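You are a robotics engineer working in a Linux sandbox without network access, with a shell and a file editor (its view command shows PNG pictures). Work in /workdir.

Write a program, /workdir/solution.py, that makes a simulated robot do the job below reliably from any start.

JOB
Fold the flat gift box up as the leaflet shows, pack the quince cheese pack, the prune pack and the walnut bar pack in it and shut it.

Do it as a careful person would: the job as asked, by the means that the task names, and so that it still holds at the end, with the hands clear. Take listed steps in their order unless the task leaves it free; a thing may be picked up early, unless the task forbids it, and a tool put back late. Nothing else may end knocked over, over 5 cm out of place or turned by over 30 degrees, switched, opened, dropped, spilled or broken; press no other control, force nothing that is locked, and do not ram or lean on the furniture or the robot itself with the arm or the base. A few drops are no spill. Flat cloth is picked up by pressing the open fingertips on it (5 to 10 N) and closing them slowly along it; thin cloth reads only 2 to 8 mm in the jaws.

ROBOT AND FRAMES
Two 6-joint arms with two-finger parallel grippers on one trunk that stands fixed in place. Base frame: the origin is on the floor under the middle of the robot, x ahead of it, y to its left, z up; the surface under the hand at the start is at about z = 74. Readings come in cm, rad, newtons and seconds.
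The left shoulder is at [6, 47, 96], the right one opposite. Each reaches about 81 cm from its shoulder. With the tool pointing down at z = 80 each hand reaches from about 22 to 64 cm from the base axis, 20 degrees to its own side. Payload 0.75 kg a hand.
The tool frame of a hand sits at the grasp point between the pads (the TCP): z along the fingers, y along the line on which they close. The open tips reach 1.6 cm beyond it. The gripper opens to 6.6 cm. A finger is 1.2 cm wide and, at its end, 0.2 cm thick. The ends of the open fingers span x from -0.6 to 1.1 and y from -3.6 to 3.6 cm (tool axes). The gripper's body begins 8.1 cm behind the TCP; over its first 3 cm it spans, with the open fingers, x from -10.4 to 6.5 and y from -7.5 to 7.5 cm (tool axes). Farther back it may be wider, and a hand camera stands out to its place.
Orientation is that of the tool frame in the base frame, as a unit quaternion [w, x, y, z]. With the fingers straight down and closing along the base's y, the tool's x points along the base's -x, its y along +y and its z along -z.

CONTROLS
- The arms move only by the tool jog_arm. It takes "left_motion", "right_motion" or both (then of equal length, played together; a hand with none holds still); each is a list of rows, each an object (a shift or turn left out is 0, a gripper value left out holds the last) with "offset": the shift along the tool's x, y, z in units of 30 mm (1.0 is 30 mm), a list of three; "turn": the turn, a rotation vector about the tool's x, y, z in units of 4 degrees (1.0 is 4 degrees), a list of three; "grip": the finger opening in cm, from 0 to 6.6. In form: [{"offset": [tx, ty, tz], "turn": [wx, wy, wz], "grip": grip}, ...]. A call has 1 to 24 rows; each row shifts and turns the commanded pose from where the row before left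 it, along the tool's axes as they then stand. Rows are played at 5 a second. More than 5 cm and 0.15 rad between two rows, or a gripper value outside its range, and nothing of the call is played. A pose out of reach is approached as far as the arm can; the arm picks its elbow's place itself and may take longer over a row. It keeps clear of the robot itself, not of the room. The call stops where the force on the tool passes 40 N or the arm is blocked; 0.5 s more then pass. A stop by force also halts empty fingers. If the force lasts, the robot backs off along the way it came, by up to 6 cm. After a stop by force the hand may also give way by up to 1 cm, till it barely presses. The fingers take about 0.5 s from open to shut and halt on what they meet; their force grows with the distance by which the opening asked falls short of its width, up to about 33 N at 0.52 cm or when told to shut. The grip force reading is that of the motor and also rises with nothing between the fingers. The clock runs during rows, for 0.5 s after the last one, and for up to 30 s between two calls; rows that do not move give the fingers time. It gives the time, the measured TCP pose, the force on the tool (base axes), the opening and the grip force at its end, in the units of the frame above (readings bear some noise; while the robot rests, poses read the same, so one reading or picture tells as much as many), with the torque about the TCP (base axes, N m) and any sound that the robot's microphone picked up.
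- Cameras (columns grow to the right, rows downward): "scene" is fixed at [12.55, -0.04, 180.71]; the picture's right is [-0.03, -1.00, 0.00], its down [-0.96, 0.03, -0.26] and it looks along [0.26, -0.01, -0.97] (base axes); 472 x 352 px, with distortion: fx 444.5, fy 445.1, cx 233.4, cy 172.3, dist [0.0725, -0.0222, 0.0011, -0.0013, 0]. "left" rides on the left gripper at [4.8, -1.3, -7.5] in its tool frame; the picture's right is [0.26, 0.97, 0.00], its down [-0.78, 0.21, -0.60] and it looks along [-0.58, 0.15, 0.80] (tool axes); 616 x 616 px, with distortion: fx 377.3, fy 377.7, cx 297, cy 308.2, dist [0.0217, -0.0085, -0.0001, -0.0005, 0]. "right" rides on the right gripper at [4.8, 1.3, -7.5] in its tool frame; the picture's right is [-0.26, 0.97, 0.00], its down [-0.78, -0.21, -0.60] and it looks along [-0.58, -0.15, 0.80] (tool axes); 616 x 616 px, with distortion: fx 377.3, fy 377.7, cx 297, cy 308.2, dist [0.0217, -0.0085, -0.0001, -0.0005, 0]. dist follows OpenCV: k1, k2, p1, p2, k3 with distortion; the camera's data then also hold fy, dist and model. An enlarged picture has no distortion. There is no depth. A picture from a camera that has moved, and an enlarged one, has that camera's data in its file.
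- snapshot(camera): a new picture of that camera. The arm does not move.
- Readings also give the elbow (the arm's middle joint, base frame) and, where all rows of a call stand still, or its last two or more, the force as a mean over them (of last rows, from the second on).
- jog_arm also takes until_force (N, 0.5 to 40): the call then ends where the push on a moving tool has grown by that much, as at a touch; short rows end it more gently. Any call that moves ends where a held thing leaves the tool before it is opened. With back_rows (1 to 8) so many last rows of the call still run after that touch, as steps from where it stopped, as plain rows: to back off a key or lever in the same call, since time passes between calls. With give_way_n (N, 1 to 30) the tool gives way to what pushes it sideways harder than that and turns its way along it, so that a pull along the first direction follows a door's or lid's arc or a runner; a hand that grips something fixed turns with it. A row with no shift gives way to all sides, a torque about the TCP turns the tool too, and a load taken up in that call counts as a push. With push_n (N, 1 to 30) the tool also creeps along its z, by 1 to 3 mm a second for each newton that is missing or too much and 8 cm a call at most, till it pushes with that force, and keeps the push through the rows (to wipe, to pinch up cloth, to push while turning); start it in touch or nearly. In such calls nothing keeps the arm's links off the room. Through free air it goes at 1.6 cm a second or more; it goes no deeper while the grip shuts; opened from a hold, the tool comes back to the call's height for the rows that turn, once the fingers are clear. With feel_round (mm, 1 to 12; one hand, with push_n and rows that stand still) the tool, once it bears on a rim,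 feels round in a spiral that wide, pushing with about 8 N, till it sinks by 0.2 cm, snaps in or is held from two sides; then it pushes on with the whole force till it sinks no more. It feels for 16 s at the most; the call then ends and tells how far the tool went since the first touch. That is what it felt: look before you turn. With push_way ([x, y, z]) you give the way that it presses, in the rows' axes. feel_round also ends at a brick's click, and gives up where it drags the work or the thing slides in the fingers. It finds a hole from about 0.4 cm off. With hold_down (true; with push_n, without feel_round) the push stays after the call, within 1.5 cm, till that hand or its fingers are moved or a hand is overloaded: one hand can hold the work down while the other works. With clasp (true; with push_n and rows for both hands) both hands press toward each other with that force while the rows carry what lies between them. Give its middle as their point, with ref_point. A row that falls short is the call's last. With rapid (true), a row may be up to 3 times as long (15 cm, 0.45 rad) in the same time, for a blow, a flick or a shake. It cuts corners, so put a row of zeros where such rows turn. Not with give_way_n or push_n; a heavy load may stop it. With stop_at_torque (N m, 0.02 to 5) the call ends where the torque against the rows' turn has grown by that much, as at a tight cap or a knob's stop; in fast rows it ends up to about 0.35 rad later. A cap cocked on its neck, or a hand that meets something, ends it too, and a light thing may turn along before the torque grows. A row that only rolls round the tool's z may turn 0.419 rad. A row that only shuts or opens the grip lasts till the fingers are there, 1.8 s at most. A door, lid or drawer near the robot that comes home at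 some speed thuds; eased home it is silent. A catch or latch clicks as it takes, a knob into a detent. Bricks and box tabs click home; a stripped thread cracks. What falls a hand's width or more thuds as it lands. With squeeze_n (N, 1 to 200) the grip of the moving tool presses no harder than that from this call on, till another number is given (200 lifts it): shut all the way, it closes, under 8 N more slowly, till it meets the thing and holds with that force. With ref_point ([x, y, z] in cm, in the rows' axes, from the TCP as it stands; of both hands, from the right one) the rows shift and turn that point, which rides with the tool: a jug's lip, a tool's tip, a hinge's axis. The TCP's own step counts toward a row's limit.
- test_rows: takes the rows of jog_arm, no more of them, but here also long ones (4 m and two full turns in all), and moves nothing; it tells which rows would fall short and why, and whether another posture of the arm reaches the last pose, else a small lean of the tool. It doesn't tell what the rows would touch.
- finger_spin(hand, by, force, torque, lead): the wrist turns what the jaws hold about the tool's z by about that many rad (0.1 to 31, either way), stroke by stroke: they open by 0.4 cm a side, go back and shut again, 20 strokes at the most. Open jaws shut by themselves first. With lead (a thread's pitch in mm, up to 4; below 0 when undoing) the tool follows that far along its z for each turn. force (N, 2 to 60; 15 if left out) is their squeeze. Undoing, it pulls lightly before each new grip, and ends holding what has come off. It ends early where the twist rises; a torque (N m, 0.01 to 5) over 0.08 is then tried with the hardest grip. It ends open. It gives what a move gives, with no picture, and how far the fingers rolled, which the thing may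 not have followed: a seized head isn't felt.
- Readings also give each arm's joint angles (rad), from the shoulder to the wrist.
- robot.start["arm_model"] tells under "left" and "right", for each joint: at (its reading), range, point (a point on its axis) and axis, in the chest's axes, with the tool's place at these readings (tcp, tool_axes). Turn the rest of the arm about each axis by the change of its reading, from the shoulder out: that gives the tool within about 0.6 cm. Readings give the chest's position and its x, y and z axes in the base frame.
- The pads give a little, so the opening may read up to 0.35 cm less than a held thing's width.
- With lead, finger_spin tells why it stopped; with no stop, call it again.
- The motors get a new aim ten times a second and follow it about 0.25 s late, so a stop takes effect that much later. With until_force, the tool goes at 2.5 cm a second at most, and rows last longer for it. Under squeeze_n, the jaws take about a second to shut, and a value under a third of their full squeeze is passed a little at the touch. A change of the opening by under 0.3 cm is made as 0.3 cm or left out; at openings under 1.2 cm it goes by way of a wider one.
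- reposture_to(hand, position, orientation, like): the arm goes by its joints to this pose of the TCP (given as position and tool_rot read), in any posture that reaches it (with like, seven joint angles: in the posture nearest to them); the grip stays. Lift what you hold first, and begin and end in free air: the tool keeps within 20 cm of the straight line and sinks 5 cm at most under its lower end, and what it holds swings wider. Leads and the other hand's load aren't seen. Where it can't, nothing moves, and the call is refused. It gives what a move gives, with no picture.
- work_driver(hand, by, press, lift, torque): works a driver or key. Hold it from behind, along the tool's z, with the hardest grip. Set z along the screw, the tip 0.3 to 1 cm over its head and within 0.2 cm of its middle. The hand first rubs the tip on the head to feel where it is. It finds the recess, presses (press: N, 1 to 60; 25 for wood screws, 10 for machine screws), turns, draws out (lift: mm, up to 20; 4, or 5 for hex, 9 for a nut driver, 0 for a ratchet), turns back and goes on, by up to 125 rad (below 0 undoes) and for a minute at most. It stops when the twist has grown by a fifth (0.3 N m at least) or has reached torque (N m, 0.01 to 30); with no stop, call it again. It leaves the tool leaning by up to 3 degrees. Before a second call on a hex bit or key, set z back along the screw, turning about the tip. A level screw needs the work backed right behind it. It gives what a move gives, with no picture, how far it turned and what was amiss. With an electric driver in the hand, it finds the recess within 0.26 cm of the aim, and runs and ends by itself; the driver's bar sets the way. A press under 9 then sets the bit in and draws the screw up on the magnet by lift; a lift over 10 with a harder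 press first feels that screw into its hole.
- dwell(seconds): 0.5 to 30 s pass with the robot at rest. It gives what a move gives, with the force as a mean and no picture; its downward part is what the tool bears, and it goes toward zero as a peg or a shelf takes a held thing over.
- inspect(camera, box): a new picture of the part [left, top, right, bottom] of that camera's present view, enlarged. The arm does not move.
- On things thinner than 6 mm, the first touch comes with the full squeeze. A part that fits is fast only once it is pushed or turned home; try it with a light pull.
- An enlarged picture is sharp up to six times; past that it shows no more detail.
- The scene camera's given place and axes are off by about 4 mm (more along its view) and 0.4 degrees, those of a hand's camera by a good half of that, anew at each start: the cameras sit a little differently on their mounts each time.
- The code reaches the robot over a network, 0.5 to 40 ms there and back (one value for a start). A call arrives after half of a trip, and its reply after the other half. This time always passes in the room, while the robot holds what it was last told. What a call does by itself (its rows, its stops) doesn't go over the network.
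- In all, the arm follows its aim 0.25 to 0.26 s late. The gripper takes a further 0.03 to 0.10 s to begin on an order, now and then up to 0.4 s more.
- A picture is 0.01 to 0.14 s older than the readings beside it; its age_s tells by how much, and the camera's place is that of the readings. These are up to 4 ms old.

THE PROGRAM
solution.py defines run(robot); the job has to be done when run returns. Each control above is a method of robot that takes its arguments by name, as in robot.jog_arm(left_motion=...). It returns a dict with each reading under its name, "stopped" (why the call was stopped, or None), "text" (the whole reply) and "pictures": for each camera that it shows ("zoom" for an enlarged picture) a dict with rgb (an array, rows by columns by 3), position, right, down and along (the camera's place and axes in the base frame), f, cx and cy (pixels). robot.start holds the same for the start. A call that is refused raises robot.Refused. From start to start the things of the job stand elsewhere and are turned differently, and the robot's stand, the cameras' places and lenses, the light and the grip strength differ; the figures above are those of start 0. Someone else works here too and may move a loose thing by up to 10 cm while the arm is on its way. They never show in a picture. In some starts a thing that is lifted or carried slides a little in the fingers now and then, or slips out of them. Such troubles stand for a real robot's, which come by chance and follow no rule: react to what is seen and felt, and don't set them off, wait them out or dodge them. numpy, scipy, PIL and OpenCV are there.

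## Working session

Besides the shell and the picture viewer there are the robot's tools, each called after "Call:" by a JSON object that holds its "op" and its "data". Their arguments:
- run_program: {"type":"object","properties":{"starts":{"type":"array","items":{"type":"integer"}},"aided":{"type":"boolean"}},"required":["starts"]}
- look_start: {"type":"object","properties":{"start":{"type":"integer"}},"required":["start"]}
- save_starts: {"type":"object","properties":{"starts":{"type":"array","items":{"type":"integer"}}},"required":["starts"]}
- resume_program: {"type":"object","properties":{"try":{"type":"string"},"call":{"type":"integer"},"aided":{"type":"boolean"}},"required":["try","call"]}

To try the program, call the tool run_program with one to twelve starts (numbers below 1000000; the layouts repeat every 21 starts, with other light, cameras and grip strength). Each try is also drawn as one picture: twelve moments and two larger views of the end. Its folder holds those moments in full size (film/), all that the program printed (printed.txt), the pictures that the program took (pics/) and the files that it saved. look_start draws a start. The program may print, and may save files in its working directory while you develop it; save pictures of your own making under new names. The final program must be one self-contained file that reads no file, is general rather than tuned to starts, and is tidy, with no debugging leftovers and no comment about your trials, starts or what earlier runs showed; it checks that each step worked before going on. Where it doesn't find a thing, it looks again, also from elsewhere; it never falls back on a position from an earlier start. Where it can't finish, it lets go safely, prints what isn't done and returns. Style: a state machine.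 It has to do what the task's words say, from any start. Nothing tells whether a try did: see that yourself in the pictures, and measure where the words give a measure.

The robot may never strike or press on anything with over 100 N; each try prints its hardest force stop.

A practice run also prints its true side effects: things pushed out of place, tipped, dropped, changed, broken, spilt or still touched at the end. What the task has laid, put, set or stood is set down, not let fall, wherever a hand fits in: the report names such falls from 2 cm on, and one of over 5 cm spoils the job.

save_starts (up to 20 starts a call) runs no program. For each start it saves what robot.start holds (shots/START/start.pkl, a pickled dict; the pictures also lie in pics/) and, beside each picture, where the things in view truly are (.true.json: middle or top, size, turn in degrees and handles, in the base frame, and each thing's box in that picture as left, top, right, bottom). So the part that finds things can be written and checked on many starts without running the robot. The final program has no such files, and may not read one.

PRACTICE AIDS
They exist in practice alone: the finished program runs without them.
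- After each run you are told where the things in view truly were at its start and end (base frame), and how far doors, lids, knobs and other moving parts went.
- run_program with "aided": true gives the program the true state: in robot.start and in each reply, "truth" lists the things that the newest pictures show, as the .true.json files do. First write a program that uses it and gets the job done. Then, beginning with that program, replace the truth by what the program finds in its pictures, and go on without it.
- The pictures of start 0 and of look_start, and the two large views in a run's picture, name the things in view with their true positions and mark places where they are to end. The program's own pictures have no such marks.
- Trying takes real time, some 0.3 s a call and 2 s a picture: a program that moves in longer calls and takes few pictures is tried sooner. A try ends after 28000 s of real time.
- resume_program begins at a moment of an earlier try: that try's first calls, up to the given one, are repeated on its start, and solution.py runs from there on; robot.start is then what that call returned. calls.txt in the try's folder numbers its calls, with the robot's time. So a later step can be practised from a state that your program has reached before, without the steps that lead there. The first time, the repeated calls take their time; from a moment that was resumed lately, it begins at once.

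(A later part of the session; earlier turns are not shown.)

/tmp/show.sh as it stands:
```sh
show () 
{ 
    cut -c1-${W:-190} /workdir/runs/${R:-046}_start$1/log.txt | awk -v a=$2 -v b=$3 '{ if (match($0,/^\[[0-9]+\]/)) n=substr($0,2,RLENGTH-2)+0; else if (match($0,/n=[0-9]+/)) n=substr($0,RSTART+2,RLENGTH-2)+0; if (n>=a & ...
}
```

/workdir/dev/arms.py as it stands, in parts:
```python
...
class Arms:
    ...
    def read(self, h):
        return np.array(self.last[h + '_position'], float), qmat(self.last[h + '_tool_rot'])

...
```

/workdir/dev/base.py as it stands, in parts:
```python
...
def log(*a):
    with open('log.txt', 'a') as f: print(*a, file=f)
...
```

```bash
cd /workdir/dev; for k in 1 5 6 7 8 10 11 12 16 18; do echo "--- $k"; grep -h -A1 "\] shut .* g=" ../runs/046_start$k/log.txt | grep -B1 "\] ear " | grep -v "^--" | cut -c1-150 | grep " ear " ; done
```

```text
--- 1
[160] ear r:[-7.0,-6.0,3.1] e=[-0.1,-0.3,-0.0] F=[-7,-10,4] g=0.2 near_fe=148 near=91 
[179] ear l:[-4.4,7.1,3.2] e=[2.4,1.3,0.1] F=[-1,15,1] g=0.2 near_be=134 near=89 far=80 box=41.0,5.1,-1
[214] ear r:[6.7,-5.9,3.1] e=[-0.2,-0.2,0.0] F=[-16,-19,3] g=0.2 near_be=79 far_fe=149 far=88 
[232] ear l:[6.9,6.3,3.1] e=[0.0,0.6,0.0] F=[-10,12,4] g=0.16 far_be=151 box=34.9,4.5,2
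--- 5
[135] ear r:[-6.8,-6.2,3.1] e=[0.1,-0.5,-0.0] F=[-2,-5,4] g=0.18 near_fe=149 near=91 
[153] ear l:[-4.0,7.4,2.9] e=[2.8,1.6,-0.2] F=[0,20,0] g=0.18 near_be=134 near=89 far=80 box=41.3,5.9,-2
[188] ear r:[6.7,-6.0,3.0] e=[-0.2,-0.3,-0.1] F=[-14,-18,3] g=0.18 far_fe=151 far=89 
[207] ear l:[6.9,6.3,2.9] e=[0.0,0.6,-0.2] F=[-12,14,4] g=0.18 far_be=149 far=89 box=35.6,4.9,3
--- 6
[192] ear r:[7.2,-6.3,3.3] e=[0.3,-0.6,0.2] F=[-15,-22,6] g=0.18 far_fe=151 far=90 box=33.8,3.9,6
[211] ear l:[6.7,5.8,2.9] e=[-0.2,0.0,-0.2] F=[-10,11,2] g=0.18 near_fe=-12 far_be=150 far=89 
[261] ear r:[-6.4,-6.4,3.0] e=[0.5,-0.7,-0.1] F=[-7,-15,4] g=0.18 near_fe=145 near=91 box=37.2,9.2,3
[279] ear l:[-3.8,7.8,2.9] e=[3.1,2.0,-0.2] F=[1,18,2] g=0.18 near_be=128 near=90 box=38.1,9.6,-6
--- 7
[160] ear r:[-6.7,-5.6,3.1] e=[0.1,0.1,-0.0] F=[4,8,1] g=0.22 near_fe=150 
[180] ear l:[-4.4,7.0,3.0] e=[2.5,1.3,-0.1] F=[-4,20,1] g=0.24 near_be=135 box=39.2,4.9,2
[219] ear r:[6.8,-5.6,3.2] e=[-0.1,0.1,0.1] F=[-11,-15,2] g=0.22 far_fe=149 far=89 
[239] ear l:[6.7,5.9,2.9] e=[-0.2,0.2,-0.2] F=[-10,10,3] g=0.22 far_be=149 far=88 box=34.4,4.5,4
--- 8
[177] ear r:[7.1,-6.6,3.1] e=[0.2,-0.8,0.0] F=[-15,-19,3] g=0.18 far_fe=150 far=89 box=34.6,3.8,3
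[195] ear l:[6.4,5.5,3.1] e=[-0.4,-0.3,-0.0] F=[-8,6,1] g=0.22 far_be=148 far=88 
[247] ear r:[-3.7,-7.3,3.2] e=[3.2,-1.6,0.1] F=[-6,-23,1] g=0.22 near_fe=132 near=88 far=78 box=39.1,9.7,8
[265] ear l:[-4.1,7.6,3.0] e=[2.8,1.9,-0.1] F=[1,17,0] g=0.22 near_be=129 near_fe=78 near=88 box=39.3,10.0,-5
--- 10
[207] ear r:[6.9,-6.2,3.2] e=[0.0,-0.5,0.1] F=[-14,-18,4] g=0.17 far_fe=150 far=88 box=34.4,3.9,0
[227] ear l:[6.3,5.6,2.9] e=[-0.6,-0.1,-0.2] F=[-8,6,0] g=0.17 far_be=148 box=34.3,4.0,1
[282] ear r:[-6.8,-5.7,3.1] e=[0.1,-0.0,0.0] F=[-7,-16,1] g=0.21 near_fe=149 box=38.4,9.6,-8
[302] ear l:[-6.9,5.7,3.0] e=[-0.1,-0.1,-0.1] F=[4,-7,-4] g=0.17 near_be=150 near=89 
--- 11
[191] ear r:[-6.7,-6.1,3.1] e=[0.1,-0.3,-0.0] F=[-6,-10,4] g=0.17 near_fe=147 near=90 box=41.2,5.3,3
[209] ear l:[-4.1,7.9,3.0] e=[2.8,2.1,-0.1] F=[6,10,-2] g=0.21 near_be=130 near_fe=77 near=89 box=42.1,5.8,-7
[245] ear r:[7.0,-6.2,3.3] e=[0.2,-0.5,0.2] F=[-17,-21,5] g=0.17 far_fe=151 far=89 box=35.4,4.4,1
[263] ear l:[6.8,6.0,3.2] e=[-0.0,0.2,0.1] F=[-10,11,5] g=0.17 far_be=150 far=89 box=35.4,4.6,1
--- 12
[158] ear r:[7.1,-6.4,3.0] e=[0.2,-0.7,-0.1] F=[-15,-20,2] g=0.2 far_fe=150 far=89 box=34.7,3.4,0
[176] ear l:[6.8,6.0,3.2] e=[-0.0,0.3,0.1] F=[-7,8,3] g=0.2 far_be=150 far=89 box=34.7,3.6,0
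[226] ear r:[-2.8,-7.3,3.4] e=[4.0,-1.6,0.3] F=[4,-10,1] g=0.25 near_fe=132 near=85 box=38.5,9.1,7
[244] ear l:[-4.4,7.5,3.2] e=[2.5,1.8,0.1] F=[7,12,2] g=0.23 near_be=131 near=88 far=82 box=38.2,9.2,-6
--- 16
[164] ear r:[7.1,-6.2,3.1] e=[0.2,-0.5,0.0] F=[-16,-21,5] g=0.18 far_fe=150 far=88 
[182] ear l:[6.6,5.7,3.0] e=[-0.2,-0.0,-0.1] F=[-10,10,2] g=0.18 far_be=149 far=89 
[234] ear r:[-7.0,-6.1,3.2] e=[-0.2,-0.3,0.1] F=[-12,-26,6] g=0.18 near_fe=151 near=92 far=83 
[252] ear l:[-6.9,5.8,3.0] e=[-0.0,0.0,-0.1] F=[7,-7,-4] g=0.18 near_be=150 near=89 
--- 18
[162] ear r:[6.8,-6.2,3.0] e=[-0.1,-0.5,-0.1] F=[-11,-16,3] g=0.2 far_fe=150 far=89 box=34.3,4.0,1
[181] ear l:[6.8,5.7,3.1] e=[-0.1,-0.0,-0.0] F=[-9,10,4] g=0.2 far_be=150 far=89 box=34.3,4.2,1
[219] ear r:[-6.9,-5.8,3.1] e=[-0.1,-0.0,-0.0] F=[-1,-2,1] g=0.2 near_fe=149 near=88 box=37.7,9.5,-8
[237] ear l:[-6.9,5.5,3.0] e=[-0.0,-0.2,-0.1] F=[7,-10,-2] g=0.2 near_be=150 near_fe=87 near=88 box=37.7,9.6,-8
```

```bash
cd /workdir/dev; . /tmp/show.sh; show 5 140 160; show 16 238 258; show 12 214 250; cat off.py
```

```text
[142] look s 0.93 424 d=[-0.2,-0.4,-0.5]  near_fe=88 near=86 
== ears n=142 t=293 real=594
   choose left 0.4 (-1,) [2.5, -4.0, 0.5, -0.2, 0.5, -0.8]
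   place [38.0, 4.0, 0.0] 0.5
[144] look r 0.94 85 d=[-0.2,-0.4,-0.5]   
[146] bear 9 sent 0 idle 4 r:[2.1,-3.9,0.7] e=[-0.4,0.1,0.1] F=[-10,-10,5] g=5.0  
[147] bear 9 sent 6 idle 4 r:[2.3,-3.8,0.7] e=[-0.2,0.2,0.0] F=[-7,-5,13] g=5.0  box=40.2,5.6,6
[149] look l* 0.55 38 d=[-0.2,-0.5,-0.5]   
[151] shut l:[-9.4,12.4,2.8] e=[0.1,0.0,-0.2] F=[1,3,4] g=0.22 near_be=-9 near=87 
[153] ear l:[-4.0,7.4,2.9] e=[2.8,1.6,-0.2] F=[0,20,0] g=0.18 near_be=134 near=89 far=80 box=41.3,5.9,-2
[160] look s 0.82 381 d=[-0.3,-0.5,-0.3] WRONG {far: 82/79, near_be: 88/79} near_be=79 near=86 far?=79 box=40.6,5.8,4
== ears n=160 t=342 real=691
   choose right -8.9 None 
   place [34.0, 4.0, 0.0] 1.6
[241] look s 0.79 370 d=[-0.4,0.0,-0.2] WRONG {far_be: 89/76} near_fe=90 near=87 far_be=76 box=38.7,9.8,-9
== ears n=241 t=495 real=929
   choose left 0.6 (-1,) [-0.0, -5.0, 0.6, -0.4, 0.6, -0.7]
   place [38.0, 4.0, 0.0] 0.5
[243] look r* 0.31 41 d=[-0.4,0.0,-0.2] WRONG {far_be: 89/76}  
[245] bear 9 sent 0 idle 5 r:[-0.5,-4.7,0.9] e=[-0.5,0.3,0.2] F=[-9,-10,7] g=5.02  box=38.8,9.9,-9
[246] bear 9 sent 6 idle 5 r:[-0.4,-4.6,0.9] e=[-0.4,0.4,0.1] F=[2,2,12] g=5.02  box=38.8,10.0,-9
[248] look l* 0.44 29 d=[-0.6,-0.1,-0.1] WRONG {far_be: 89/76} near_wing=0 
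[250] shut l:[-9.5,12.3,2.9] e=[0.1,-0.0,-0.1] F=[-2,-1,3] g=0.21 near=88 
[252] ear l:[-6.9,5.8,3.0] e=[-0.0,0.0,-0.1] F=[7,-7,-4] g=0.18 near_be=150 near=89 
[215] look s 0.87 379 d=[-0.0,0.2,0.5] WRONG {near: 104/84}  
   choose right 0.4 (1,) [2.5, 4.0, 0.5, -0.1, -0.6, -0.8]
[217] look l 0.86 62 d=[-0.1,0.2,0.5] WRONG {near: 104/84}  
[219] bear 9 sent 0 idle 5 l:[2.2,3.7,1.0] e=[-0.3,-0.3,0.3] F=[-5,3,7] g=4.97 far_be=80 box=37.6,9.6,-1
[220] bear 9 sent 6 idle 5 l:[2.2,3.7,0.9] e=[-0.3,-0.3,0.3] F=[-7,4,17] g=4.97 far_be=79 
[222] look r* 0.34 24 d=[-1.5,-0.1,0.1] WRONG {near: 104/84, far_be: 89/79}  box=37.7,9.6,-1
[224] shut r:[-7.5,-12.2,3.1] e=[0.3,0.1,0.1] F=[0,-4,3] g=0.2 near_fe=-5 near=87 box=37.6,9.6,-1
[226] ear r:[-2.8,-7.3,3.4] e=[4.0,-1.6,0.3] F=[4,-10,1] g=0.25 near_fe=132 near=85 box=38.5,9.1,7
[233] look s 0.77 358 d=[-0.3,0.2,-0.5] WRONG {near: 89/83, near_fe: 88/79, far_be: 89/77} near_fe?=79 near?=83 far_be=77 box=37.6,9.0,2
== ears n=233 t=517 real=983
   choose left 0.6 (-1,) [3.0, -1.0, 0.6, 0.0, 0.7, -0.7]
   place [38.0, 4.0, 0.0] 0.5
[235] look r* 0.54 57 d=[-0.3,0.2,-0.5] WRONG {near: 89/83, near_fe: 88/79, far_be: 89/77}  
[237] bear 9 sent 0 idle 5 r:[2.7,-1.2,0.9] e=[-0.3,-0.2,0.2] F=[-8,-9,6] g=5.0  
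[238] bear 9 sent 6 idle 5 r:[2.8,-1.1,0.9] e=[-0.2,-0.1,0.1] F=[-1,-2,14] g=5.0  
[240] look l* 0.47 31 d=[-0.3,0.2,-0.4] WRONG {near: 89/83, near_fe: 88/79, far_be: 89/77}  
[242] shut l:[-9.2,12.4,3.1] e=[-0.1,-0.0,-0.0] F=[2,1,4] g=0.25 near_be=-7 near=85 
[244] ear l:[-4.4,7.5,3.2] e=[2.5,1.8,0.1] F=[7,12,2] g=0.23 near_be=131 near=88 far=82 box=38.2,9.2,-6
import sys,json,pickle,glob
sys.path.insert(0,'/workdir/dev')
for _f in ('base','kin','model','see','plan','arms','job','task'): exec(open(f'/workdir/dev/{_f}.py').read())
def load(f):
    d=json.load(open(f.replace('.png','.json')))
    for k in ('position','right','down','along','dist'):
        if k in d: d[k]=np.array(d[k],float)
    d['rgb']=cv2.imread(f)[...,::-1].copy(); return d
def sheet(ims,cols,path='/tmp/a.png',size=None):
    if size: ims=[cv2.resize(i,size,interpolation=cv2.INTER_AREA) for i in ims]
    ims=list(ims)
    while len(ims)%cols: ims.append(ims[0]*0)
    cv2.imwrite(path,np.vstack([np.hstack(ims[i:i+cols]) for i in range(0,len(ims),cols)])[...,::-1])

def rundir(n=None):
    if isinstance(n,str): return '/workdir/runs/'+n
    return sorted(glob.glob('/workdir/runs/*'))[-1] if n is None else glob.glob('/workdir/runs/%03d*'%n)[0]
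def trace(n=None):
    out=[]
    with open(rundir(n)+'/trace.pkl','rb') as f:
        while True:
            try:
                t=pickle.load(f)
                if out and 'left_position' not in t[2]: t[2].update({k:v for k,v in out[-1][2].items() if k not in t[2]})
                out.append(t)
            except EOFError: return out

def picn(n,run=None):
    d=pickle.load(open(rundir(run)+f'/pic{n}.pkl','rb')); d['rgb']=cv2.imdecode(d['rgb'],-1); return d
def picns(run=None): return sorted(int(f.split('pic')[-1][:-4]) for f in glob.glob(rundir(run)+'/pic*.pkl'))

def draw(box,w):
    im=w.pic['rgb'].copy(); k,L,u,n,backed=visible_rim(box,w)
    for p,b in zip(u,backed): cv2.circle(im,tuple(np.round(p).astype(int)),1,(0,255,255) if b else (255,0,0),-1)
    if hasattr(w,'match'):
        k,t,r,wt,bk=w.match
        for p in t[(wt>0)&(np.abs(r)<1.5)]: cv2.circle(im,tuple(np.round(p).astype(int)),1,(0,255,0),-1)
    return im
def truebox(r,box=None):
    T={x['name'].replace('flat gift box ',''):x for x in r['truth']}
    if 'flat gift box' not in T: return box
    c=T['flat gift box']['centre']; b=Box(c[0],c[1],math.radians(T['flat gift box']['yaw']))
    for k,x in T.items():
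        if 'now' in x: b.ang[SHORT[k]]=x['now']
    return b

def mkview(n,T,run=None):
    p=picn(n,run); h=p['cam'].split('_')[0]; r=T[n][2]
    if h=='scene': return View(p,h)
    tl=(np.array(r[h+'_position']),qmat(r[h+'_tool_rot'])); q=ik(h,*tl,joints(r,h))
    return View(p,h,q,tl)

exec(open('/workdir/dev/dbg.py').read())
def offjob(run,name):
    global RESUME
    f=sorted(glob.glob(f'/workdir/runs/{run:03d}*/ck_{name}.pkl'))[-1]; RESUME=(name,base64.b64encode(open(f,'rb').read()))
    class R: Refused=ValueError; start=pickle.loads(open(f,'rb').read())['last']
    import os; os.chdir('/tmp')
    return Dbg(R)
def why(h,aims,room,box):
    for a in aims:
        q,e,bey=postures(h,a.p,a.R); B=placed_balls(a.p,a.R,e,hand_balls(6.6 if a.grip is None else a.grip))
        pl=[plate_gap(B[i:i+1]) for i in range(len(B))]
        print('  ease %.1f plate %.1f(ball %d) leaflet %.1f table %.1f box %.1f'%(ease(q)-3*bey,min(pl)+.3,np.argmin(pl),room.leaflet_gap(B)-.3,(B[FINGERS:,2]-B[FINGERS:,3]).min()-TABLE,box_gap(B[FINGERS:],box.bent(a.folds or {}))+1.2),f1(q,2),f1(a.p))
def grab(b,f):
    got={}
    def stop(*a,**k): got['a']=a; got['k']=k; raise StopIteration
    b.arrange=stop
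    try: f(b)
    except StopIteration: pass
    return got['a'],got['k']
```

```bash
cd /workdir/dev; . /tmp/show.sh; show 4 66 122; echo; show 9 100 172
```

```text
[67] bear 7 sent -2 idle 4 l:[0.2,22.2,0.6] e=[-0.1,0.2,0.2] F=[-4,0,7] g=5.01  
[68] bear 7 sent 1 idle 4 l:[0.2,22.2,0.6] e=[-0.0,0.2,0.1] F=[-2,-1,13] g=5.01  
[69] wiped l:[-6.2,10.6,0.7] e=[-0.1,-0.5,0.2] F=[-1,6,8] g=4.99 r:[6.9,-11.2,0.6] e=[0.3,-0.4,-0.0] F=[3,11,8] g=5.06  box=34.2,6.6,-5
[70] dragged l:[-6.2,10.6,0.6] e=[-0.1,-0.5,0.2] F=[0,-5,8] g=5.01 r:[7.0,-11.2,0.5] e=[0.3,-0.4,-0.1] F=[-11,-14,22] g=5.09  
[75] look s 0.94 377 d=[-0.5,0.0,0.0]   box=34.4,6.9,-5
   choose left 0.7 (0, 10, -1) [-4.0, -2.0, 0.6, -0.1, 0.7, -0.7]
[77] look r 0.88 135 d=[-0.4,-0.0,0.2]   
[79] bear 13 sent 4 idle 5 r:[-4.4,-1.9,0.9] e=[-0.4,0.0,0.2] F=[-5,-7,15] g=5.09  box=34.5,7.1,-5
[80] bear 13 sent 7 idle 5 r:[-4.3,-1.9,0.9] e=[-0.3,0.1,0.2] F=[-6,-10,21] g=5.09  
[82] look l* 0.56 66 d=[-0.4,-0.2,0.1]   
[84] look l* 0.33 26 d=[-0.4,-0.2,0.1]   
[85] down l:[14.2,-0.2,0.2] e=[-0.2,-0.2,0.1] F=[-6,6,11] g=6.58  
[87] in l:[13.6,0.2,0.3] e=[-0.1,0.2,0.2] F=[17,-6,0] g=6.61  box=34.4,7.3,-4
[88] up l:[7.7,-0.5,2.1] e=[-3.5,-0.5,-2.4] F=[12,-12,-5] g=6.59 far_be=1 box=35.4,7.3,-3
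[90] look l* 0.36 26 d=[-0.2,0.3,-0.6] WRONG {far: 23/0}  box=35.3,7.2,-3
[91] beside l:[14.4,-0.0,0.5] e=[0.1,0.2,0.1] F=[3,-3,3] g=6.59  
[93] over l:[3.3,-0.2,1.0] e=[-1.7,0.2,-1.6] F=[10,-10,-5] g=3.5  box=35.2,7.3,-3
[94] held l:[3.2,-0.2,1.0] e=[-1.8,0.2,-1.5] F=[7,-6,-4] g=3.5  
[99] look s 0.92 386 d=[-0.3,0.0,-0.2] WRONG {far: 45/0, far_fe: -6/0, far_be: -8/1}  box=35.1,7.2,-3
SETBACK sides 99 the fold "far" has sprung back
[102] look s 0.91 383 d=[-0.3,0.0,-0.2] WRONG {far: 45/0, far_fe: -5/0, far_be: -7/1}  
== sides n=102 t=190 real=410
   choose left 1.1 (0, 10, -1) [-4.0, -2.0, 0.6, -0.1, 0.7, -0.7]
[104] look r 0.70 106 d=[-0.3,0.0,-0.2] WRONG {far: 45/0, far_fe: -5/0, far_be: -7/1}  
[106] bear 13 sent 4 idle 6 r:[-4.2,-1.8,0.9] e=[-0.2,0.2,0.2] F=[-6,-8,16] g=5.09  box=35.2,7.4,-3
[107] bear 13 sent 7 idle 6 r:[-4.1,-1.8,0.9] e=[-0.1,0.2,0.2] F=[-4,-7,16] g=5.09  
[108] bear 13 sent 9 idle 6 r:[-4.1,-1.8,0.9] e=[-0.1,0.2,0.2] F=[-4,-7,21] g=5.07  
[110] look l* 0.54 93 d=[-0.4,-0.2,-0.2] WRONG {far: 45/0, far_fe: -5/0, far_be: -7/1}  
[112] beside l:[14.4,-0.2,0.3] e=[0.1,-0.0,-0.1] F=[5,-4,5] g=6.58  
[114] over l:[3.1,-0.1,0.9] e=[-1.9,0.3,-1.6] F=[9,-10,-4] g=3.57  box=34.9,7.7,-2
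[115] held l:[2.9,-0.1,0.9] e=[-2.1,0.3,-1.6] F=[5,-6,-3] g=3.57  
[120] look s 0.91 383 d=[-0.3,-0.0,-0.0] WRONG {far: 45/-0, far_fe: -5/0, far_be: -8/1}  
SETBACK sides 120 the fold "far" has sprung back

[103] look s* 0.56 244 d=[0.0,0.1,0.1]   box=36.3,8.4,-4
   choose left 0.2 (0, 10, -1) [-4.0, -2.0, 0.5, -0.1, 0.6, -0.8]
[105] look r* 0.55 55 d=[-0.0,0.1,0.1]   
[107] bear 13 sent 4 idle 5 r:[-4.5,-2.0,0.9] e=[-0.5,0.0,0.2] F=[-5,-10,14] g=5.01  box=36.4,8.6,-4
[108] bear 13 sent 8 idle 5 r:[-4.5,-2.0,0.9] e=[-0.5,0.0,0.2] F=[-5,-9,19] g=5.01  
[110] look l* 0.55 65 d=[-0.1,-0.1,0.1]   
[112] look l* 0.43 33 d=[-0.2,-0.2,0.0]   
[113] down l:[14.2,0.0,-0.0] e=[-0.3,0.0,-0.1] F=[-2,2,9] g=6.51  
[115] in l:[13.3,0.5,0.0] e=[-0.4,0.5,-0.1] F=[22,-10,0] g=6.6  box=36.1,9.0,-2
[116] up l:[7.6,-0.6,2.1] e=[-3.6,-0.6,-2.4] F=[12,-10,-5] g=6.57  box=36.6,9.2,-1
[118] look l* 0.45 38 d=[-0.0,-0.7,-0.5] WRONG {far: 22/0}  box=36.5,9.1,-1
[120] beside l:[14.1,-0.2,0.2] e=[-0.2,0.0,-0.1] F=[-10,9,3] g=6.57  
[122] over l:[3.1,-0.1,1.0] e=[-1.9,0.2,-1.6] F=[9,-8,-6] g=3.6  
[123] held l:[3.0,-0.2,1.1] e=[-2.0,0.1,-1.4] F=[5,-5,-3] g=3.6  box=36.5,9.0,-1
[128] look s* 0.55 243 d=[-0.1,0.0,-0.4] WRONG {far: 30/-0, far_fe: -8/0, far_be: -6/0} flap=0 box=36.4,9.0,-1
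SETBACK sides 128 the fold "far" has sprung back
[131] look s 0.65 259 d=[-0.1,0.0,-0.4] WRONG {far: 6/-0, far_fe: -6/0, far_be: -5/0}  
== sides n=131 t=250 real=519
   choose left 0.3 (6, 10, -1) [-4.0, 4.0, 0.5, -0.1, 0.6, -0.8]
   place [34.0, 8.0, 0.0] 0.7
[133] look r 0.73 65 d=[-0.1,0.0,-0.4] WRONG {far_fe: -5/0}  
[135] bear 7 sent -2 idle 4 r:[-0.1,-2.7,0.9] e=[-0.1,0.3,0.4] F=[-6,-10,3] g=4.98  
[136] bear 7 sent 4 idle 4 r:[-0.2,-2.7,0.6] e=[-0.2,0.3,0.1] F=[0,0,9] g=4.98  
[138] look l 0.97 49 d=[-0.2,-0.1,-0.2] WRONG {far_fe: -6/0}  
[140] bear 7 sent -2 idle 5 l:[-0.1,21.9,0.5] e=[-0.2,-0.1,0.0] F=[-3,2,4] g=4.98  
[141] bear 7 sent 4 idle 5 l:[-0.1,21.9,0.4] e=[-0.1,-0.1,-0.0] F=[0,0,15] g=4.98  
[142] wiped l:[-3.3,20.9,0.5] e=[-0.5,0.0,0.0] F=[5,0,2] g=4.98 r:[-3.2,-4.0,0.6] e=[-1.1,-0.1,0.1] F=[9,11,6] g=5.01  box=34.2,8.1,0
[143] dragged l:[-3.2,20.9,0.4] e=[-0.5,-0.0,-0.0] F=[-12,8,22] g=4.83 r:[-3.1,-4.0,0.5] e=[-1.0,-0.1,0.1] F=[-10,-15,18] g=4.95  
[148] look s* 0.56 221 d=[-0.1,0.0,-0.1] WRONG {far_fe: -4/0}  box=34.6,8.3,0
   choose left 0.4 (-3, 10, -1) [-2.0, -5.0, 0.6, -0.0, 0.7, -0.7]
[150] look r* 0.70 74 d=[-0.6,0.4,0.0] WRONG {far_fe: -4/0}  
[152] bear 13 sent 4 idle 4 r:[-2.0,-5.0,1.0] e=[0.0,0.0,0.3] F=[-4,-8,17] g=5.01  box=34.7,8.6,0
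[154] look l* 0.44 48 d=[-0.3,-0.2,-0.0] WRONG {far_fe: -4/0}  box=34.7,8.7,0
[156] look l* 0.32 27 d=[-0.2,-0.2,-0.0] WRONG {far_fe: -4/0}  
[157] down l:[14.4,-2.9,-0.0] e=[-0.1,0.1,-0.1] F=[-7,7,11] g=6.51  
[159] in l:[13.3,-2.8,0.0] e=[-0.4,0.2,-0.1] F=[17,-5,3] g=6.6  box=34.5,8.8,0
[160] up l:[7.3,-3.4,1.8] e=[-3.9,-0.4,-2.7] F=[11,-11,-6] g=6.6  box=33.9,8.8,4
[162] look l* 0.22 20 d=[1.1,-0.2,-3.0] WRONG {far: 25/0, far_fe: -4/0}  box=33.4,8.7,3
[163] beside l:[14.5,-3.3,0.5] e=[0.1,-0.1,0.2] F=[0,2,3] g=6.6  
[165] over l:[3.0,-3.2,1.0] e=[-2.0,0.1,-1.5] F=[8,-9,-3] g=3.6  box=33.4,8.8,3
[166] held l:[2.9,-3.3,1.1] e=[-2.1,0.1,-1.4] F=[3,-3,-2] g=3.6  
[171] look s* 0.56 204 d=[0.1,-0.0,0.2] WRONG {far: 30/0, far_fe: -7/0, far_be: -6/0}  box=33.2,8.8,3
SETBACK sides 171 the fold "far" has sprung back
```

```bash
cd /workdir/dev; cat > /tmp/pr.py <<'E'
import glob,re,sys
for d in sorted(glob.glob('/workdir/runs/04[56]*')):
    L=open(d+'/log.txt').read().split('\n'); ch=None
    for i,l in enumerate(L):
        if l.startswith('   choose'): ch=l
        if re.match(r'\[\d+\] in '+sys.argv[1],l):
            up=next(x for x in L[i:] if '] up ' in x or 'SETBACK' in x)
            if 'SETBACK' in up: continue
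            dn=L[i-1]; lk=L[i-2]
            g=lambda s,k:eval(re.search(k+r'(\[.*?\])',s)[1])
            ang=re.search(r' (far|near|inner)=(\S+)',up)
            c=ch.split('[')[0].split(None,2)[2].replace(', ',',')
            print(d[-11:].replace('_start','/')[-7:],l.split()[0],c,'z',g(dn,':')[2],g(l,':')[2],'e',g(l,'e='),'F',g(l,'F='),'d',g(lk,'d='),'OK' if ang and float(ang[2])>25 else 'FAIL',ang and ang[0])
E
python3 /tmp/pr.py l | sed 's/, /,/g' | sort -k3,3 | awk '{print}' 
```

```text
/045/7 [141] -0.0 (-6,10,-1)  z -0.1 -0.1 e [-0.1,0.2,-0.2] F [-16,8,8] d [-0.1,-0.6,-0.4] OK  near=43
/046/7 [116] -0.1 (-6,4,-1)  z -0.1 -0.1 e [-0.1,0.2,-0.2] F [-16,10,8] d [-0.2,-0.3,-0.3] OK  near=43
046/12 [119] -0.1 (6,10,-1)  z 0.2 0.2 e [-0.3,0.3,0.1] F [14,-1,-1] d [-0.0,0.1,0.1] OK  far=54
046/18 [119] -0.1 (6,10,-1)  z -0.2 -0.2 e [-0.2,0.5,-0.3] F [19,-5,-4] d [0.4,-0.2,0.0] OK  far=60
/046/9 [249] 0.1 (-3,10,-1)  z -0.0 0.0 e [-0.4,0.6,-0.1] F [20,-4,0] d [-0.2,-0.2,0.6] FAIL None
/046/9 [115] 0.2 (0,10,-1)  z -0.0 0.0 e [-0.4,0.5,-0.1] F [22,-10,0] d [-0.2,-0.2,0.0] FAIL None
/045/3 [101] 0.3 (3,10,-1)  z -0.2 -0.2 e [-0.1,0.7,-0.3] F [22,-8,-3] d [-0.3,-0.6,-0.6] FAIL None
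/045/5 [98] 0.4 (6,10,1)  z -0.1 -0.1 e [0.1,0.1,-0.2] F [-16,9,7] d [-0.3,-0.6,0.0] OK  near=61
/046/1 [136] 0.4 (-6,10,-1)  z 0.2 0.2 e [-0.2,0.1,0.1] F [-17,13,12] d [-0.0,-0.1,0.3] OK  near=41
/046/9 [159] 0.4 (-3,10,-1)  z -0.0 0.0 e [-0.4,0.2,-0.1] F [17,-5,3] d [-0.2,-0.2,-0.0] FAIL None
045/20 [77] 0.4 (6,10,-1)  z -0.2 -0.1 e [-0.2,0.5,-0.2] F [20,-4,-3] d [0.1,-0.5,-1.0] OK  far=56
/045/3 [148] 0.5 (-3,10,-1)  z -0.2 -0.2 e [-0.0,0.5,-0.3] F [23,-7,-3] d [-0.2,-0.7,0.0] OK  far=54
/045/9 [117] 0.5 (6,10,-1)  z -0.1 -0.0 e [-0.2,0.4,-0.1] F [24,-9,-3] d [-0.5,-0.3,-0.2] OK  near=85
/046/5 [111] 0.5 (-6,10,-1)  z 0.0 0.0 e [-0.3,0.1,-0.1] F [-15,6,12] d [-0.4,-0.4,0.0] OK  near=41
/046/6 [107] 0.5 (-3,10,-1)  z -0.1 -0.1 e [-0.5,0.5,-0.2] F [18,-6,-2] d [-0.1,0.0,0.4] FAIL None
/046/9 [203] 0.5 (-3,10,-1)  z -0.0 0.1 e [-0.5,0.4,-0.0] F [16,-1,2] d [0.1,-0.1,1.1] FAIL None
045/19 [135] 0.5 (6,10,1)  z 0.1 0.1 e [-0.0,-0.2,-0.0] F [-19,12,14] d [-0.3,0.2,-0.2] OK  near=50
046/11 [140] 0.5 (-3,10,1)  z 0.1 0.1 e [0.0,0.3,0.0] F [-17,12,10] d [-0.1,-0.3,0.1] FAIL  near=2
/046/6 [135] 0.6 (-6,10,-1)  z -0.2 -0.2 e [-0.2,0.7,-0.3] F [24,-9,-2] d [0.0,0.2,0.1] OK  far=44
/046/9 [313] 0.6 (-3,10,-1)  z -0.0 0.0 e [-0.4,0.3,-0.1] F [22,-6,-1] d [-0.1,-0.1,-0.2] FAIL  far=0
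046/11 [168] 0.6 (0,10,1)  z 0.1 0.1 e [0.0,0.1,0.0] F [-19,14,11] d [-0.1,-0.3,-0.1] OK  near=67
/045/1 [153] 0.7 (-6,10,1)  z 0.2 0.1 e [0.1,0.1,0.0] F [-16,15,9] d [0.1,0.1,0.4] OK  near=40
/046/4 [87] 0.7 (0,10,-1)  z 0.2 0.3 e [-0.1,0.2,0.2] F [17,-6,0] d [-0.4,-0.2,0.1] FAIL None
045/16 [130] 0.7 (0,10,-1)  z -0.1 -0.1 e [0.0,0.4,-0.2] F [26,-9,-2] d [-0.6,-0.0,-0.6] OK  far=52
045/18 [103] 0.7 (0,10,-1)  z -0.1 -0.1 e [-0.1,0.6,-0.2] F [25,-7,-4] d [0.4,-0.0,-0.6] OK  far=56
046/16 [123] 0.7 (0,10,-1)  z -0.1 -0.0 e [-0.0,0.3,-0.1] F [21,-8,0] d [-0.6,-0.1,-0.5] OK  far=51
045/13 [171] 0.8 (-6,10,1)  z -0.1 -0.0 e [0.1,0.1,-0.1] F [-18,12,11] d [0.4,-0.2,-0.0] OK  near=36
/046/8 [117] 0.9 (-3,10,-1)  z -0.1 -0.1 e [-0.2,0.5,-0.2] F [24,-10,-1] d [-0.6,-0.4,-0.1] OK  far=50
046/10 [146] 0.9 (-3,10,-1)  z -0.2 -0.2 e [-0.2,0.8,-0.3] F [17,-5,-2] d [0.1,-0.4,0.0] OK  far=48
/045/7 [78] 1.0 (0,10,-1)  z -0.3 -0.3 e [-0.2,0.5,-0.4] F [21,-10,-4] d [-0.2,-1.0,-0.7] OK  far=53
/046/7 [71] 1.1 (0,10,-1)  z -0.1 -0.1 e [-0.1,0.6,-0.2] F [19,-5,-4] d [-0.3,-0.9,-0.6] FAIL  near=1
/046/1 [95] 1.2 (0,10,-1)  z -0.0 0.0 e [-0.1,0.6,-0.1] F [17,-5,-1] d [0.2,0.1,0.7] FAIL  near=1
045/20 [39] 1.2 (0,4,1)  z -0.2 -0.2 e [0.1,0.1,-0.2] F [-12,8,10] d [-0.0,-0.4,0.2] OK  near=64
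046/11 [99] 1.2 (3,10,-1)  z 0.0 0.0 e [-0.3,0.5,-0.1] F [18,-5,-1] d [-0.0,-0.4,-0.1] FAIL  near=1
/045/1 [102] 1.3 (0,10,-1)  z -0.0 0.0 e [-0.1,0.6,-0.1] F [15,-3,-2] d [0.2,-0.2,0.1] OK  far=52
/045/3 [64] 1.3 (0,4,1)  z -0.1 -0.0 e [0.1,-0.0,-0.1] F [-15,13,9] d [-0.3,-0.7,-0.1] OK  near=66
/045/4 [93] 1.3 (0,10,-1)  z 0.2 0.3 e [-0.0,0.1,0.2] F [23,-11,-3] d [-0.5,-0.1,-0.0] OK  far=49
/045/5 [60] 1.3 (3,10,-1)  z -0.2 -0.1 e [-0.2,0.4,-0.2] F [20,-5,-3] d [-0.4,-0.7,-0.2] OK  far=55
/045/9 [64] 1.3 (-3,4,1)  z 0.0 0.0 e [0.0,-0.0,-0.1] F [-16,10,14] d [-0.4,-0.1,-0.1] OK  near=40
/046/4 [175] 1.3 (0,10,-1)  z 0.2 0.3 e [-0.1,0.5,0.2] F [27,-7,-1] d [-0.3,-0.2,0.4] FAIL None
/046/5 [67] 1.3 (0,10,-1)  z -0.2 -0.1 e [-0.2,0.6,-0.2] F [23,-7,-2] d [-0.3,-0.6,-0.5] OK  far=55
/046/6 [65] 1.3 (0,4,1)  z -0.2 -0.1 e [0.1,0.2,-0.2] F [-16,12,6] d [-0.2,0.0,0.3] OK  near=67
/046/8 [75] 1.3 (-6,4,-1)  z -0.1 -0.0 e [0.0,0.2,-0.1] F [-17,13,9] d [-0.7,-0.2,-0.1] OK  near=42
/046/9 [71] 1.3 (-3,4,1)  z 0.0 0.1 e [0.0,-0.0,-0.0] F [-23,19,13] d [-0.3,-0.1,0.1] OK  near=46
045/13 [100] 1.3 (0,10,-1)  z -0.1 -0.0 e [-0.1,0.4,-0.1] F [21,-8,-3] d [0.5,-0.6,0.4] OK  far=60
045/16 [74] 1.3 (0,4,1)  z -0.1 -0.1 e [0.2,0.3,-0.2] F [-20,17,10] d [-0.7,-0.1,0.1] OK  near=51
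045/18 [64] 1.3 (-6,4,1)  z -0.1 -0.1 e [0.2,0.4,-0.1] F [-19,18,8] d [0.4,0.1,-0.2] OK  near=43
045/19 [81] 1.3 (3,10,-1)  z -0.1 -0.0 e [-0.3,0.5,-0.1] F [11,0,-1] d [-0.2,0.3,-0.2] OK  far=52
046/10 [102] 1.3 (-6,10,-1)  z -0.2 -0.2 e [0.1,0.5,-0.3] F [-19,15,7] d [0.0,-0.1,-0.0] OK  near=68
046/10 [73] 1.3 (-3,4,-1)  z -0.3 -0.3 e [0.1,0.5,-0.3] F [-18,16,7] d [0.0,-0.2,-0.5] FAIL  near=5
046/12 [74] 1.3 (-6,4,-1)  z 0.2 0.2 e [0.1,0.1,0.1] F [-15,10,9] d [-0.0,0.2,0.2] OK  near=37
046/16 [81] 1.3 (0,4,1)  z -0.1 -0.1 e [0.2,0.2,-0.1] F [-17,14,14] d [-0.7,-0.2,-0.7] OK  near=66
046/18 [73] 1.3 (-6,4,-1)  z -0.1 -0.1 e [0.2,0.2,-0.2] F [-14,8,8] d [0.4,-0.0,-0.2] OK  near=48
```

```bash
cd /workdir/dev; ls ../runs/046_start9/*.pkl | grep ck_; . /tmp/show.sh; show 9 236 252; show 9 305 316; show 4 170 177; show 11 132 144;  show 10 66 76; cat /tmp/both.py
```

```text
../runs/046_start9/ck_calibrate4.pkl
../runs/046_start9/ck_clear23.pkl
../runs/046_start9/ck_sides59.pkl
../runs/046_start9/ck_sides84.pkl
[237] look s* 0.59 217 d=[-0.0,-0.1,0.6] WRONG {far_fe: -4/0}  box=34.1,8.2,5
   choose left 0.1 (-3, 10, -1) [-2.0, -5.0, 0.6, 0.0, 0.7, -0.7]
[239] look r 0.70 76 d=[-0.0,-0.0,0.6] WRONG {far_fe: -4/0}  
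[241] bear 13 sent 4 idle 6 r:[-2.0,-5.1,1.0] e=[-0.0,-0.1,0.2] F=[-3,-7,15] g=5.01  box=34.2,8.3,5
[242] bear 13 sent 8 idle 6 r:[-2.0,-5.0,1.0] e=[0.0,-0.0,0.2] F=[-6,-7,20] g=5.01  box=34.2,8.4,5
[244] look l* 0.48 54 d=[-0.2,-0.2,0.7] WRONG {far_fe: -4/0}  
[246] look l* 0.30 26 d=[-0.2,-0.2,0.6] WRONG {far_fe: -4/0}  
[247] down l:[14.3,-3.0,-0.0] e=[-0.1,0.0,-0.1] F=[5,-4,9] g=6.54  
[249] in l:[13.3,-2.4,0.0] e=[-0.4,0.6,-0.1] F=[20,-4,0] g=6.6  box=33.8,8.6,7
[250] up l:[6.5,-3.0,1.6] e=[-4.7,0.0,-2.9] F=[10,-10,-5] g=6.6  box=34.1,8.6,9
[252] look l* 0.28 25 d=[0.2,-0.3,-0.2] WRONG {far: 22/0, far_fe: -4/0}  box=33.9,8.5,9
[305] bear 13 sent 9 idle 5 r:[-2.1,-4.7,0.9] e=[-0.1,0.3,0.2] F=[-4,-7,20] g=5.01  
[307] look l* 0.27 29 d=[-0.2,-0.3,-0.1] WRONG {far: 15/1, far_fe: -6/0, far_be: -4/0}  
[308] look s* 0.54 136 d=[-0.1,-0.1,-0.2] WRONG {far: 15/1, far_fe: -6/0, far_be: -5/0}  
[310] look l* 0.17 14 d=[-0.1,-0.1,-0.2] WRONG {far: 15/1, far_fe: -6/0, far_be: -5/0}  
[311] down l:[14.4,-2.9,-0.0] e=[0.0,0.1,-0.1] F=[-5,5,9] g=6.57  box=34.6,8.5,2
[313] in l:[13.3,-2.7,0.0] e=[-0.4,0.3,-0.1] F=[22,-6,-1] g=6.6  box=34.5,8.6,2
[314] up l:[6.1,-3.3,1.0] e=[-5.0,-0.3,-3.5] F=[10,-11,-6] g=6.6 far=0 box=33.7,8.5,6
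[316] look l* 0.02 2 d=[0.9,0.0,-4.2] WRONG {far: 25/0, far_fe: -6/0, far_be: -5/0}  box=33.6,8.3,6
[170] look l* 0.55 64 d=[-0.3,-0.2,0.5] WRONG {far_fe: -4/0}  
[172] look l* 0.34 26 d=[-0.3,-0.2,0.4] WRONG {far_fe: -4/0}  
[173] down l:[14.3,-0.0,0.2] e=[-0.1,-0.0,0.1] F=[-4,3,11] g=6.56  
[175] in l:[13.6,0.5,0.3] e=[-0.1,0.5,0.2] F=[27,-7,-1] g=6.61  box=34.5,9.5,2
[176] up l:[6.5,-0.0,1.2] e=[-4.7,-0.0,-3.3] F=[11,-9,-6] g=6.58  box=34.5,9.4,5
[132] bear 13 sent 4 idle 6 r:[3.9,-4.9,1.1] e=[-0.1,0.1,0.4] F=[-8,-8,15] g=4.97  box=39.5,5.1,3
[133] bear 13 sent 8 idle 6 r:[4.0,-4.9,1.1] e=[-0.0,0.1,0.4] F=[-6,-7,20] g=5.0  
[135] look l 0.78 82 d=[-0.1,-0.3,0.2]   
[137] look l 0.69 55 d=[-0.1,-0.3,0.1]   box=39.6,5.1,3
[138] down l:[-14.3,-2.6,0.1] e=[0.2,0.4,0.0] F=[-3,7,11] g=6.61  
[140] in l:[-13.7,-2.7,0.1] e=[0.0,0.3,0.0] F=[-17,12,10] g=6.61  
[141] up l:[-8.4,-1.6,3.9] e=[2.8,1.4,-0.6] F=[-3,3,-4] g=6.61 near=2 box=40.4,5.2,3
[143] look l* 0.33 29 d=[-0.4,-0.4,-0.2] WRONG {near: 30/2}  box=40.5,5.2,3
[66] bear 13 sent 8 idle 5 r:[4.1,-5.0,0.9] e=[0.1,-0.0,0.2] F=[-10,-10,22] g=5.0  
[68] look l 0.92 80 d=[0.0,-0.2,-0.5]   
[70] look l 0.95 83 d=[0.0,-0.2,-0.5]   
[71] down l:[-14.5,-2.6,-0.3] e=[-0.0,0.4,-0.3] F=[0,-1,7] g=6.61  
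[73] in l:[-13.7,-2.5,-0.3] e=[0.1,0.5,-0.3] F=[-18,16,7] g=6.61  box=40.8,3.4,5
[74] up l:[-8.2,-1.3,3.7] e=[3.0,1.7,-0.7] F=[-2,2,-2] g=6.61 near=5 box=40.6,3.3,5
[76] look l 0.74 60 d=[-0.1,-0.2,0.0] WRONG {near: 20/5}  
exec(open('/workdir/dev/off.py').read())
def both(run,ns,size=(620,520),cols=3):
    ims=[]
    for r,n in ns:
        r=f'{run}_start{r}'; T=trace(r)
        w=mkview(n,T,r); E=Estimate(); E.__dict__.update(picn(n,r)['est']); E.x=T[min(n+1,len(T)-1)][5].copy(); w.p,w.R=E.camera(w,E.x)
        ims.append(draw(E.box(),w))
    sheet(ims,cols,size=size)
```

```bash
cd /workdir/dev; . /tmp/show.sh; show 7 244 290; show 1 238 280; show 8 290 306; show 11 272 311
```

```text
[247] look s 0.85 416 d=[0.1,-0.6,-0.9] WRONG {near_be: 87/80} far_be=89 far?=82 
== ears n=247 t=542 real=1044
== front_up n=247 t=542 real=1044
   choose right 1.3 (-1,) [-0.0, 5.0, 0.3, 0.2, -0.1, -1.0]
[249] look l 0.79 43 d=[0.1,-0.6,-0.9] WRONG {near_be: 87/80}  
[251] bear 13 sent 4 idle 4 l:[-0.1,5.3,0.5] e=[-0.1,0.3,0.0] F=[-1,6,16] g=4.99 far_fe=88 
[253] look r 0.80 54 d=[0.0,-0.5,-1.0] WRONG {near_be: 87/80}  box=34.4,4.4,4
[255] look r 0.84 43 d=[0.1,-0.5,-1.0] WRONG {near_be: 87/80}  
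[256] down r:[-0.1,-20.6,0.0] e=[-0.1,-0.2,-0.0] F=[-5,-7,14] g=6.6  
[258] in r:[0.1,-20.0,0.0] e=[0.1,-0.3,-0.0] F=[-8,-18,9] g=6.6  box=34.6,4.1,3
[259] up r:[-0.8,-16.0,4.4] e=[-0.8,1.0,0.0] F=[-3,-4,-2] g=6.6  box=34.5,4.5,4
[261] look r* 0.55 43 d=[-0.2,-0.6,-0.1] WRONG {near_be: 87/80}  box=34.5,4.6,4
SETBACK front_up 261 the inner wall did not come up
[269] look s 0.84 412 d=[0.1,-0.5,-0.9] WRONG {near_be: 87/80}  box=34.3,5.0,4
== front_up n=269 t=576 real=1108
   choose right 1.3 (-1,) [-0.0, 5.0, 0.3, 0.2, -0.1, -1.0]
[271] look l* 0.60 34 d=[0.1,-0.5,-0.9] WRONG {near_be: 87/80}  
[273] bear 13 sent 4 idle 3 l:[-0.3,5.1,0.5] e=[-0.3,0.1,0.0] F=[-2,2,17] g=4.99  box=34.4,4.9,4
[275] look r 0.71 67 d=[0.0,-0.5,-0.8] WRONG {near_be: 87/80}  
[277] look r* 0.69 53 d=[0.2,-0.8,-1.1] WRONG {near_be: 87/80}  
[279] look r 0.84 43 d=[0.1,-0.6,-1.2] WRONG {near_be: 87/80}  
[280] down r:[-0.2,-20.5,0.0] e=[-0.2,-0.1,-0.0] F=[-6,-7,11] g=6.58  
[282] in r:[-0.0,-19.6,0.0] e=[-0.0,0.1,-0.0] F=[-8,-18,7] g=6.6  box=34.5,4.8,4
[283] up r:[-1.1,-15.9,4.3] e=[-1.1,1.1,-0.1] F=[-3,-4,-2] g=6.6 inner=1 top=1 box=34.4,5.7,3
[285] look r* 0.30 25 d=[0.2,-1.6,-0.4] WRONG {near_be: 87/80, inner: 39/1}  box=34.3,6.0,3
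[286] under r:[-0.2,-15.6,3.3] e=[-0.2,-0.1,-0.0] F=[-1,-2,-6] g=3.0  box=34.3,6.1,3
SETBACK front_up 288 the card is not between the fingers
[239] look s 0.87 417 d=[0.2,-0.0,0.8] WRONG {near_be: 88/79} far_be=89 far?=83 box=35.0,4.4,1
== ears n=239 t=510 real=973
== front_up n=239 t=510 real=973
   choose right 1.3 (-1,) [-0.0, 5.0, 0.3, 0.2, -0.1, -1.0]
[241] look l 0.68 39 d=[0.2,-0.0,0.8] WRONG {near_be: 88/79}  
[243] bear 13 sent 4 idle 4 l:[-0.4,5.1,0.5] e=[-0.4,0.1,0.1] F=[-2,2,13] g=4.96  box=35.0,4.3,1
[244] bear 13 sent 8 idle 4 l:[-0.4,5.1,0.5] e=[-0.4,0.1,0.0] F=[-1,1,18] g=4.96  
[246] look r 0.91 54 d=[0.2,-0.0,0.7] WRONG {near_be: 88/79}  
[248] look r 0.86 43 d=[0.1,-0.0,0.6] WRONG {near_be: 88/79}  
[249] down r:[-0.3,-20.6,0.1] e=[-0.3,-0.2,0.0] F=[-7,-9,17] g=6.56  
  STOP 250 stopped in row 1 (right hand): F 40 N 
[258] look s 0.85 412 d=[0.2,-0.0,0.7] WRONG {near_be: 88/79}  box=35.2,4.1,1
== front_up n=258 t=536 real=1016
   choose right 1.3 (-1,) [-0.0, 5.0, 0.3, 0.2, -0.1, -1.0]
[260] look l 0.67 37 d=[0.2,-0.0,0.7] WRONG {near_be: 88/79}  
[262] bear 13 sent 4 idle 3 l:[-0.2,5.1,0.5] e=[-0.2,0.1,0.0] F=[0,0,17] g=4.92  box=35.2,4.0,1
[264] look r 0.79 65 d=[0.1,0.1,0.7] WRONG {near_be: 88/79}  box=35.3,3.9,1
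[266] look r* 0.89 56 d=[0.3,-0.2,0.6] WRONG {near_be: 88/79}  
[268] look r* 0.82 39 d=[-0.0,-0.0,0.6] WRONG {near_be: 88/79}  
[269] down r:[-0.3,-20.6,0.1] e=[-0.3,-0.1,0.0] F=[-2,-6,17] g=6.56  
[271] in r:[-0.1,-19.7,0.1] e=[-0.1,-0.0,0.1] F=[-6,-16,6] g=6.6  box=35.4,3.8,1
[272] up r:[-0.2,-17.3,4.0] e=[-0.2,-0.3,-0.3] F=[-4,-14,0] g=6.6 front=10 inner=12 far=82 top=13 box=35.3,5.3,1
[274] look r* 0.37 28 d=[0.1,-1.8,0.6] WRONG {near_be: 88/79, inner: 51/-0} front=0 inner=0 top=0 box=35.2,5.6,1
[275] under r:[-0.1,-15.6,3.3] e=[-0.1,-0.0,-0.0] F=[-1,-1,-8] g=2.96  box=35.2,5.7,1
SETBACK front_up 277 the card is not between the fingers
[290] look l 0.77 42 d=[-0.5,0.0,-0.2] WRONG {far: 84/77, far_fe: 89/82, near_fe: 88/78, far_be: 89/79, near_be: 88/76}  
[292] bear 13 sent 4 idle 4 l:[-0.4,5.1,0.4] e=[-0.4,0.1,-0.0] F=[-3,3,15] g=4.96  
[294] look r 0.76 51 d=[-0.4,-0.1,-0.1] WRONG {far: 84/77, far_fe: 89/82, near_fe: 88/78, far_be: 89/79, near_be: 88/76}  
[296] look r 0.90 44 d=[-0.4,-0.1,-0.2] WRONG {far: 84/77, far_fe: 89/82, near_fe: 88/78, far_be: 89/79, near_be: 88/76}  
[297] down r:[-0.3,-20.8,-0.0] e=[-0.3,-0.4,-0.1] F=[-7,-6,12] g=6.59  
[299] in r:[-0.2,-19.9,0.0] e=[-0.2,-0.1,-0.0] F=[-7,-17,7] g=6.59  box=36.6,5.0,0
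[300] up r:[-0.9,-16.1,4.5] e=[-0.9,0.9,0.2] F=[-4,-4,0] g=6.59  box=36.6,5.4,0
[302] look r* 0.36 29 d=[-0.4,-0.7,0.0] WRONG {far: 84/77, far_fe: 89/82, near_fe: 88/78, far_be: 89/79, near_be: 88/76, inner: 33/-0}  box=36.5,5.7,0
[303] under r:[-0.2,-15.8,3.3] e=[-0.2,-0.2,-0.0] F=[0,-1,-6] g=3.03  box=36.5,5.8,0
SETBACK front_up 305 the card is not between the fingers
[272] look l* 0.58 33 d=[-0.0,-0.0,-0.2] WRONG {near_fe: 89/77, near_be: 89/77}  
[274] bear 13 sent 4 idle 3 l:[-0.3,5.0,0.6] e=[-0.3,0.0,0.1] F=[-2,3,16] g=4.93  
[276] look r 0.76 53 d=[0.0,0.0,-0.2] WRONG {near_fe: 89/77, near_be: 89/77}  
[278] look r 0.86 44 d=[0.0,-0.1,-0.2] WRONG {near_fe: 89/77, near_be: 89/77}  
[279] down r:[-0.3,-20.7,0.2] e=[-0.3,-0.3,0.2] F=[-8,-10,19] g=6.61  
[281] in r:[0.0,-20.0,0.3] e=[0.0,-0.3,0.2] F=[-9,-20,15] g=6.61  box=35.6,4.5,1
[282] up r:[-0.9,-16.1,4.5] e=[-0.9,0.9,0.1] F=[-4,-5,-2] g=6.61  box=35.6,5.2,1
[284] look r* 0.64 49 d=[0.1,-0.3,-0.1] WRONG {near_fe: 89/77, near_be: 89/77}  box=35.5,5.4,1
SETBACK front_up 284 the inner wall did not come up
[291] look s 0.90 437 d=[0.0,-0.1,0.0] WRONG {near_fe: 89/77, near_be: 89/77}  box=35.4,5.7,1
== front_up n=291 t=614 real=1164
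   choose right 1.1 (-1,) [-0.0, 5.0, 0.3, 0.2, -0.1, -1.0]
[293] look l 0.77 43 d=[0.1,-0.1,-0.0] WRONG {near_fe: 89/77, near_be: 89/77}  
[295] bear 13 sent 4 idle 4 l:[-0.4,4.9,0.6] e=[-0.4,-0.1,0.1] F=[-2,2,17] g=4.93  box=35.5,5.6,1
[297] look r 0.71 68 d=[0.0,0.1,-0.0] WRONG {near_fe: 89/77, near_be: 89/77}  
[299] look r* 0.78 57 d=[0.1,-0.4,-0.3] WRONG {near_fe: 89/77, near_be: 89/77}  
[301] look r 0.77 40 d=[0.0,-0.2,-0.4] WRONG {near_fe: 89/77, near_be: 89/77}  
[302] down r:[0.0,-20.7,0.2] e=[0.0,-0.3,0.2] F=[-7,-11,16] g=6.61  
[304] in r:[0.2,-20.1,0.3] e=[0.2,-0.3,0.2] F=[-10,-23,12] g=6.61  box=35.6,5.4,1
[305] up r:[-0.9,-16.1,4.4] e=[-0.9,1.0,0.0] F=[-6,-7,0] g=6.61  box=35.5,6.6,1
[307] look r* 0.31 26 d=[0.2,-1.4,-0.4] WRONG {near_fe: 89/77, near_be: 89/77, inner: 42/0}  box=35.4,7.0,1
[308] under r:[-0.2,-15.7,3.3] e=[-0.2,-0.1,-0.0] F=[-1,-2,-6] g=2.97  box=35.3,7.1,1
SETBACK front_up 310 the card is not between the fingers
```

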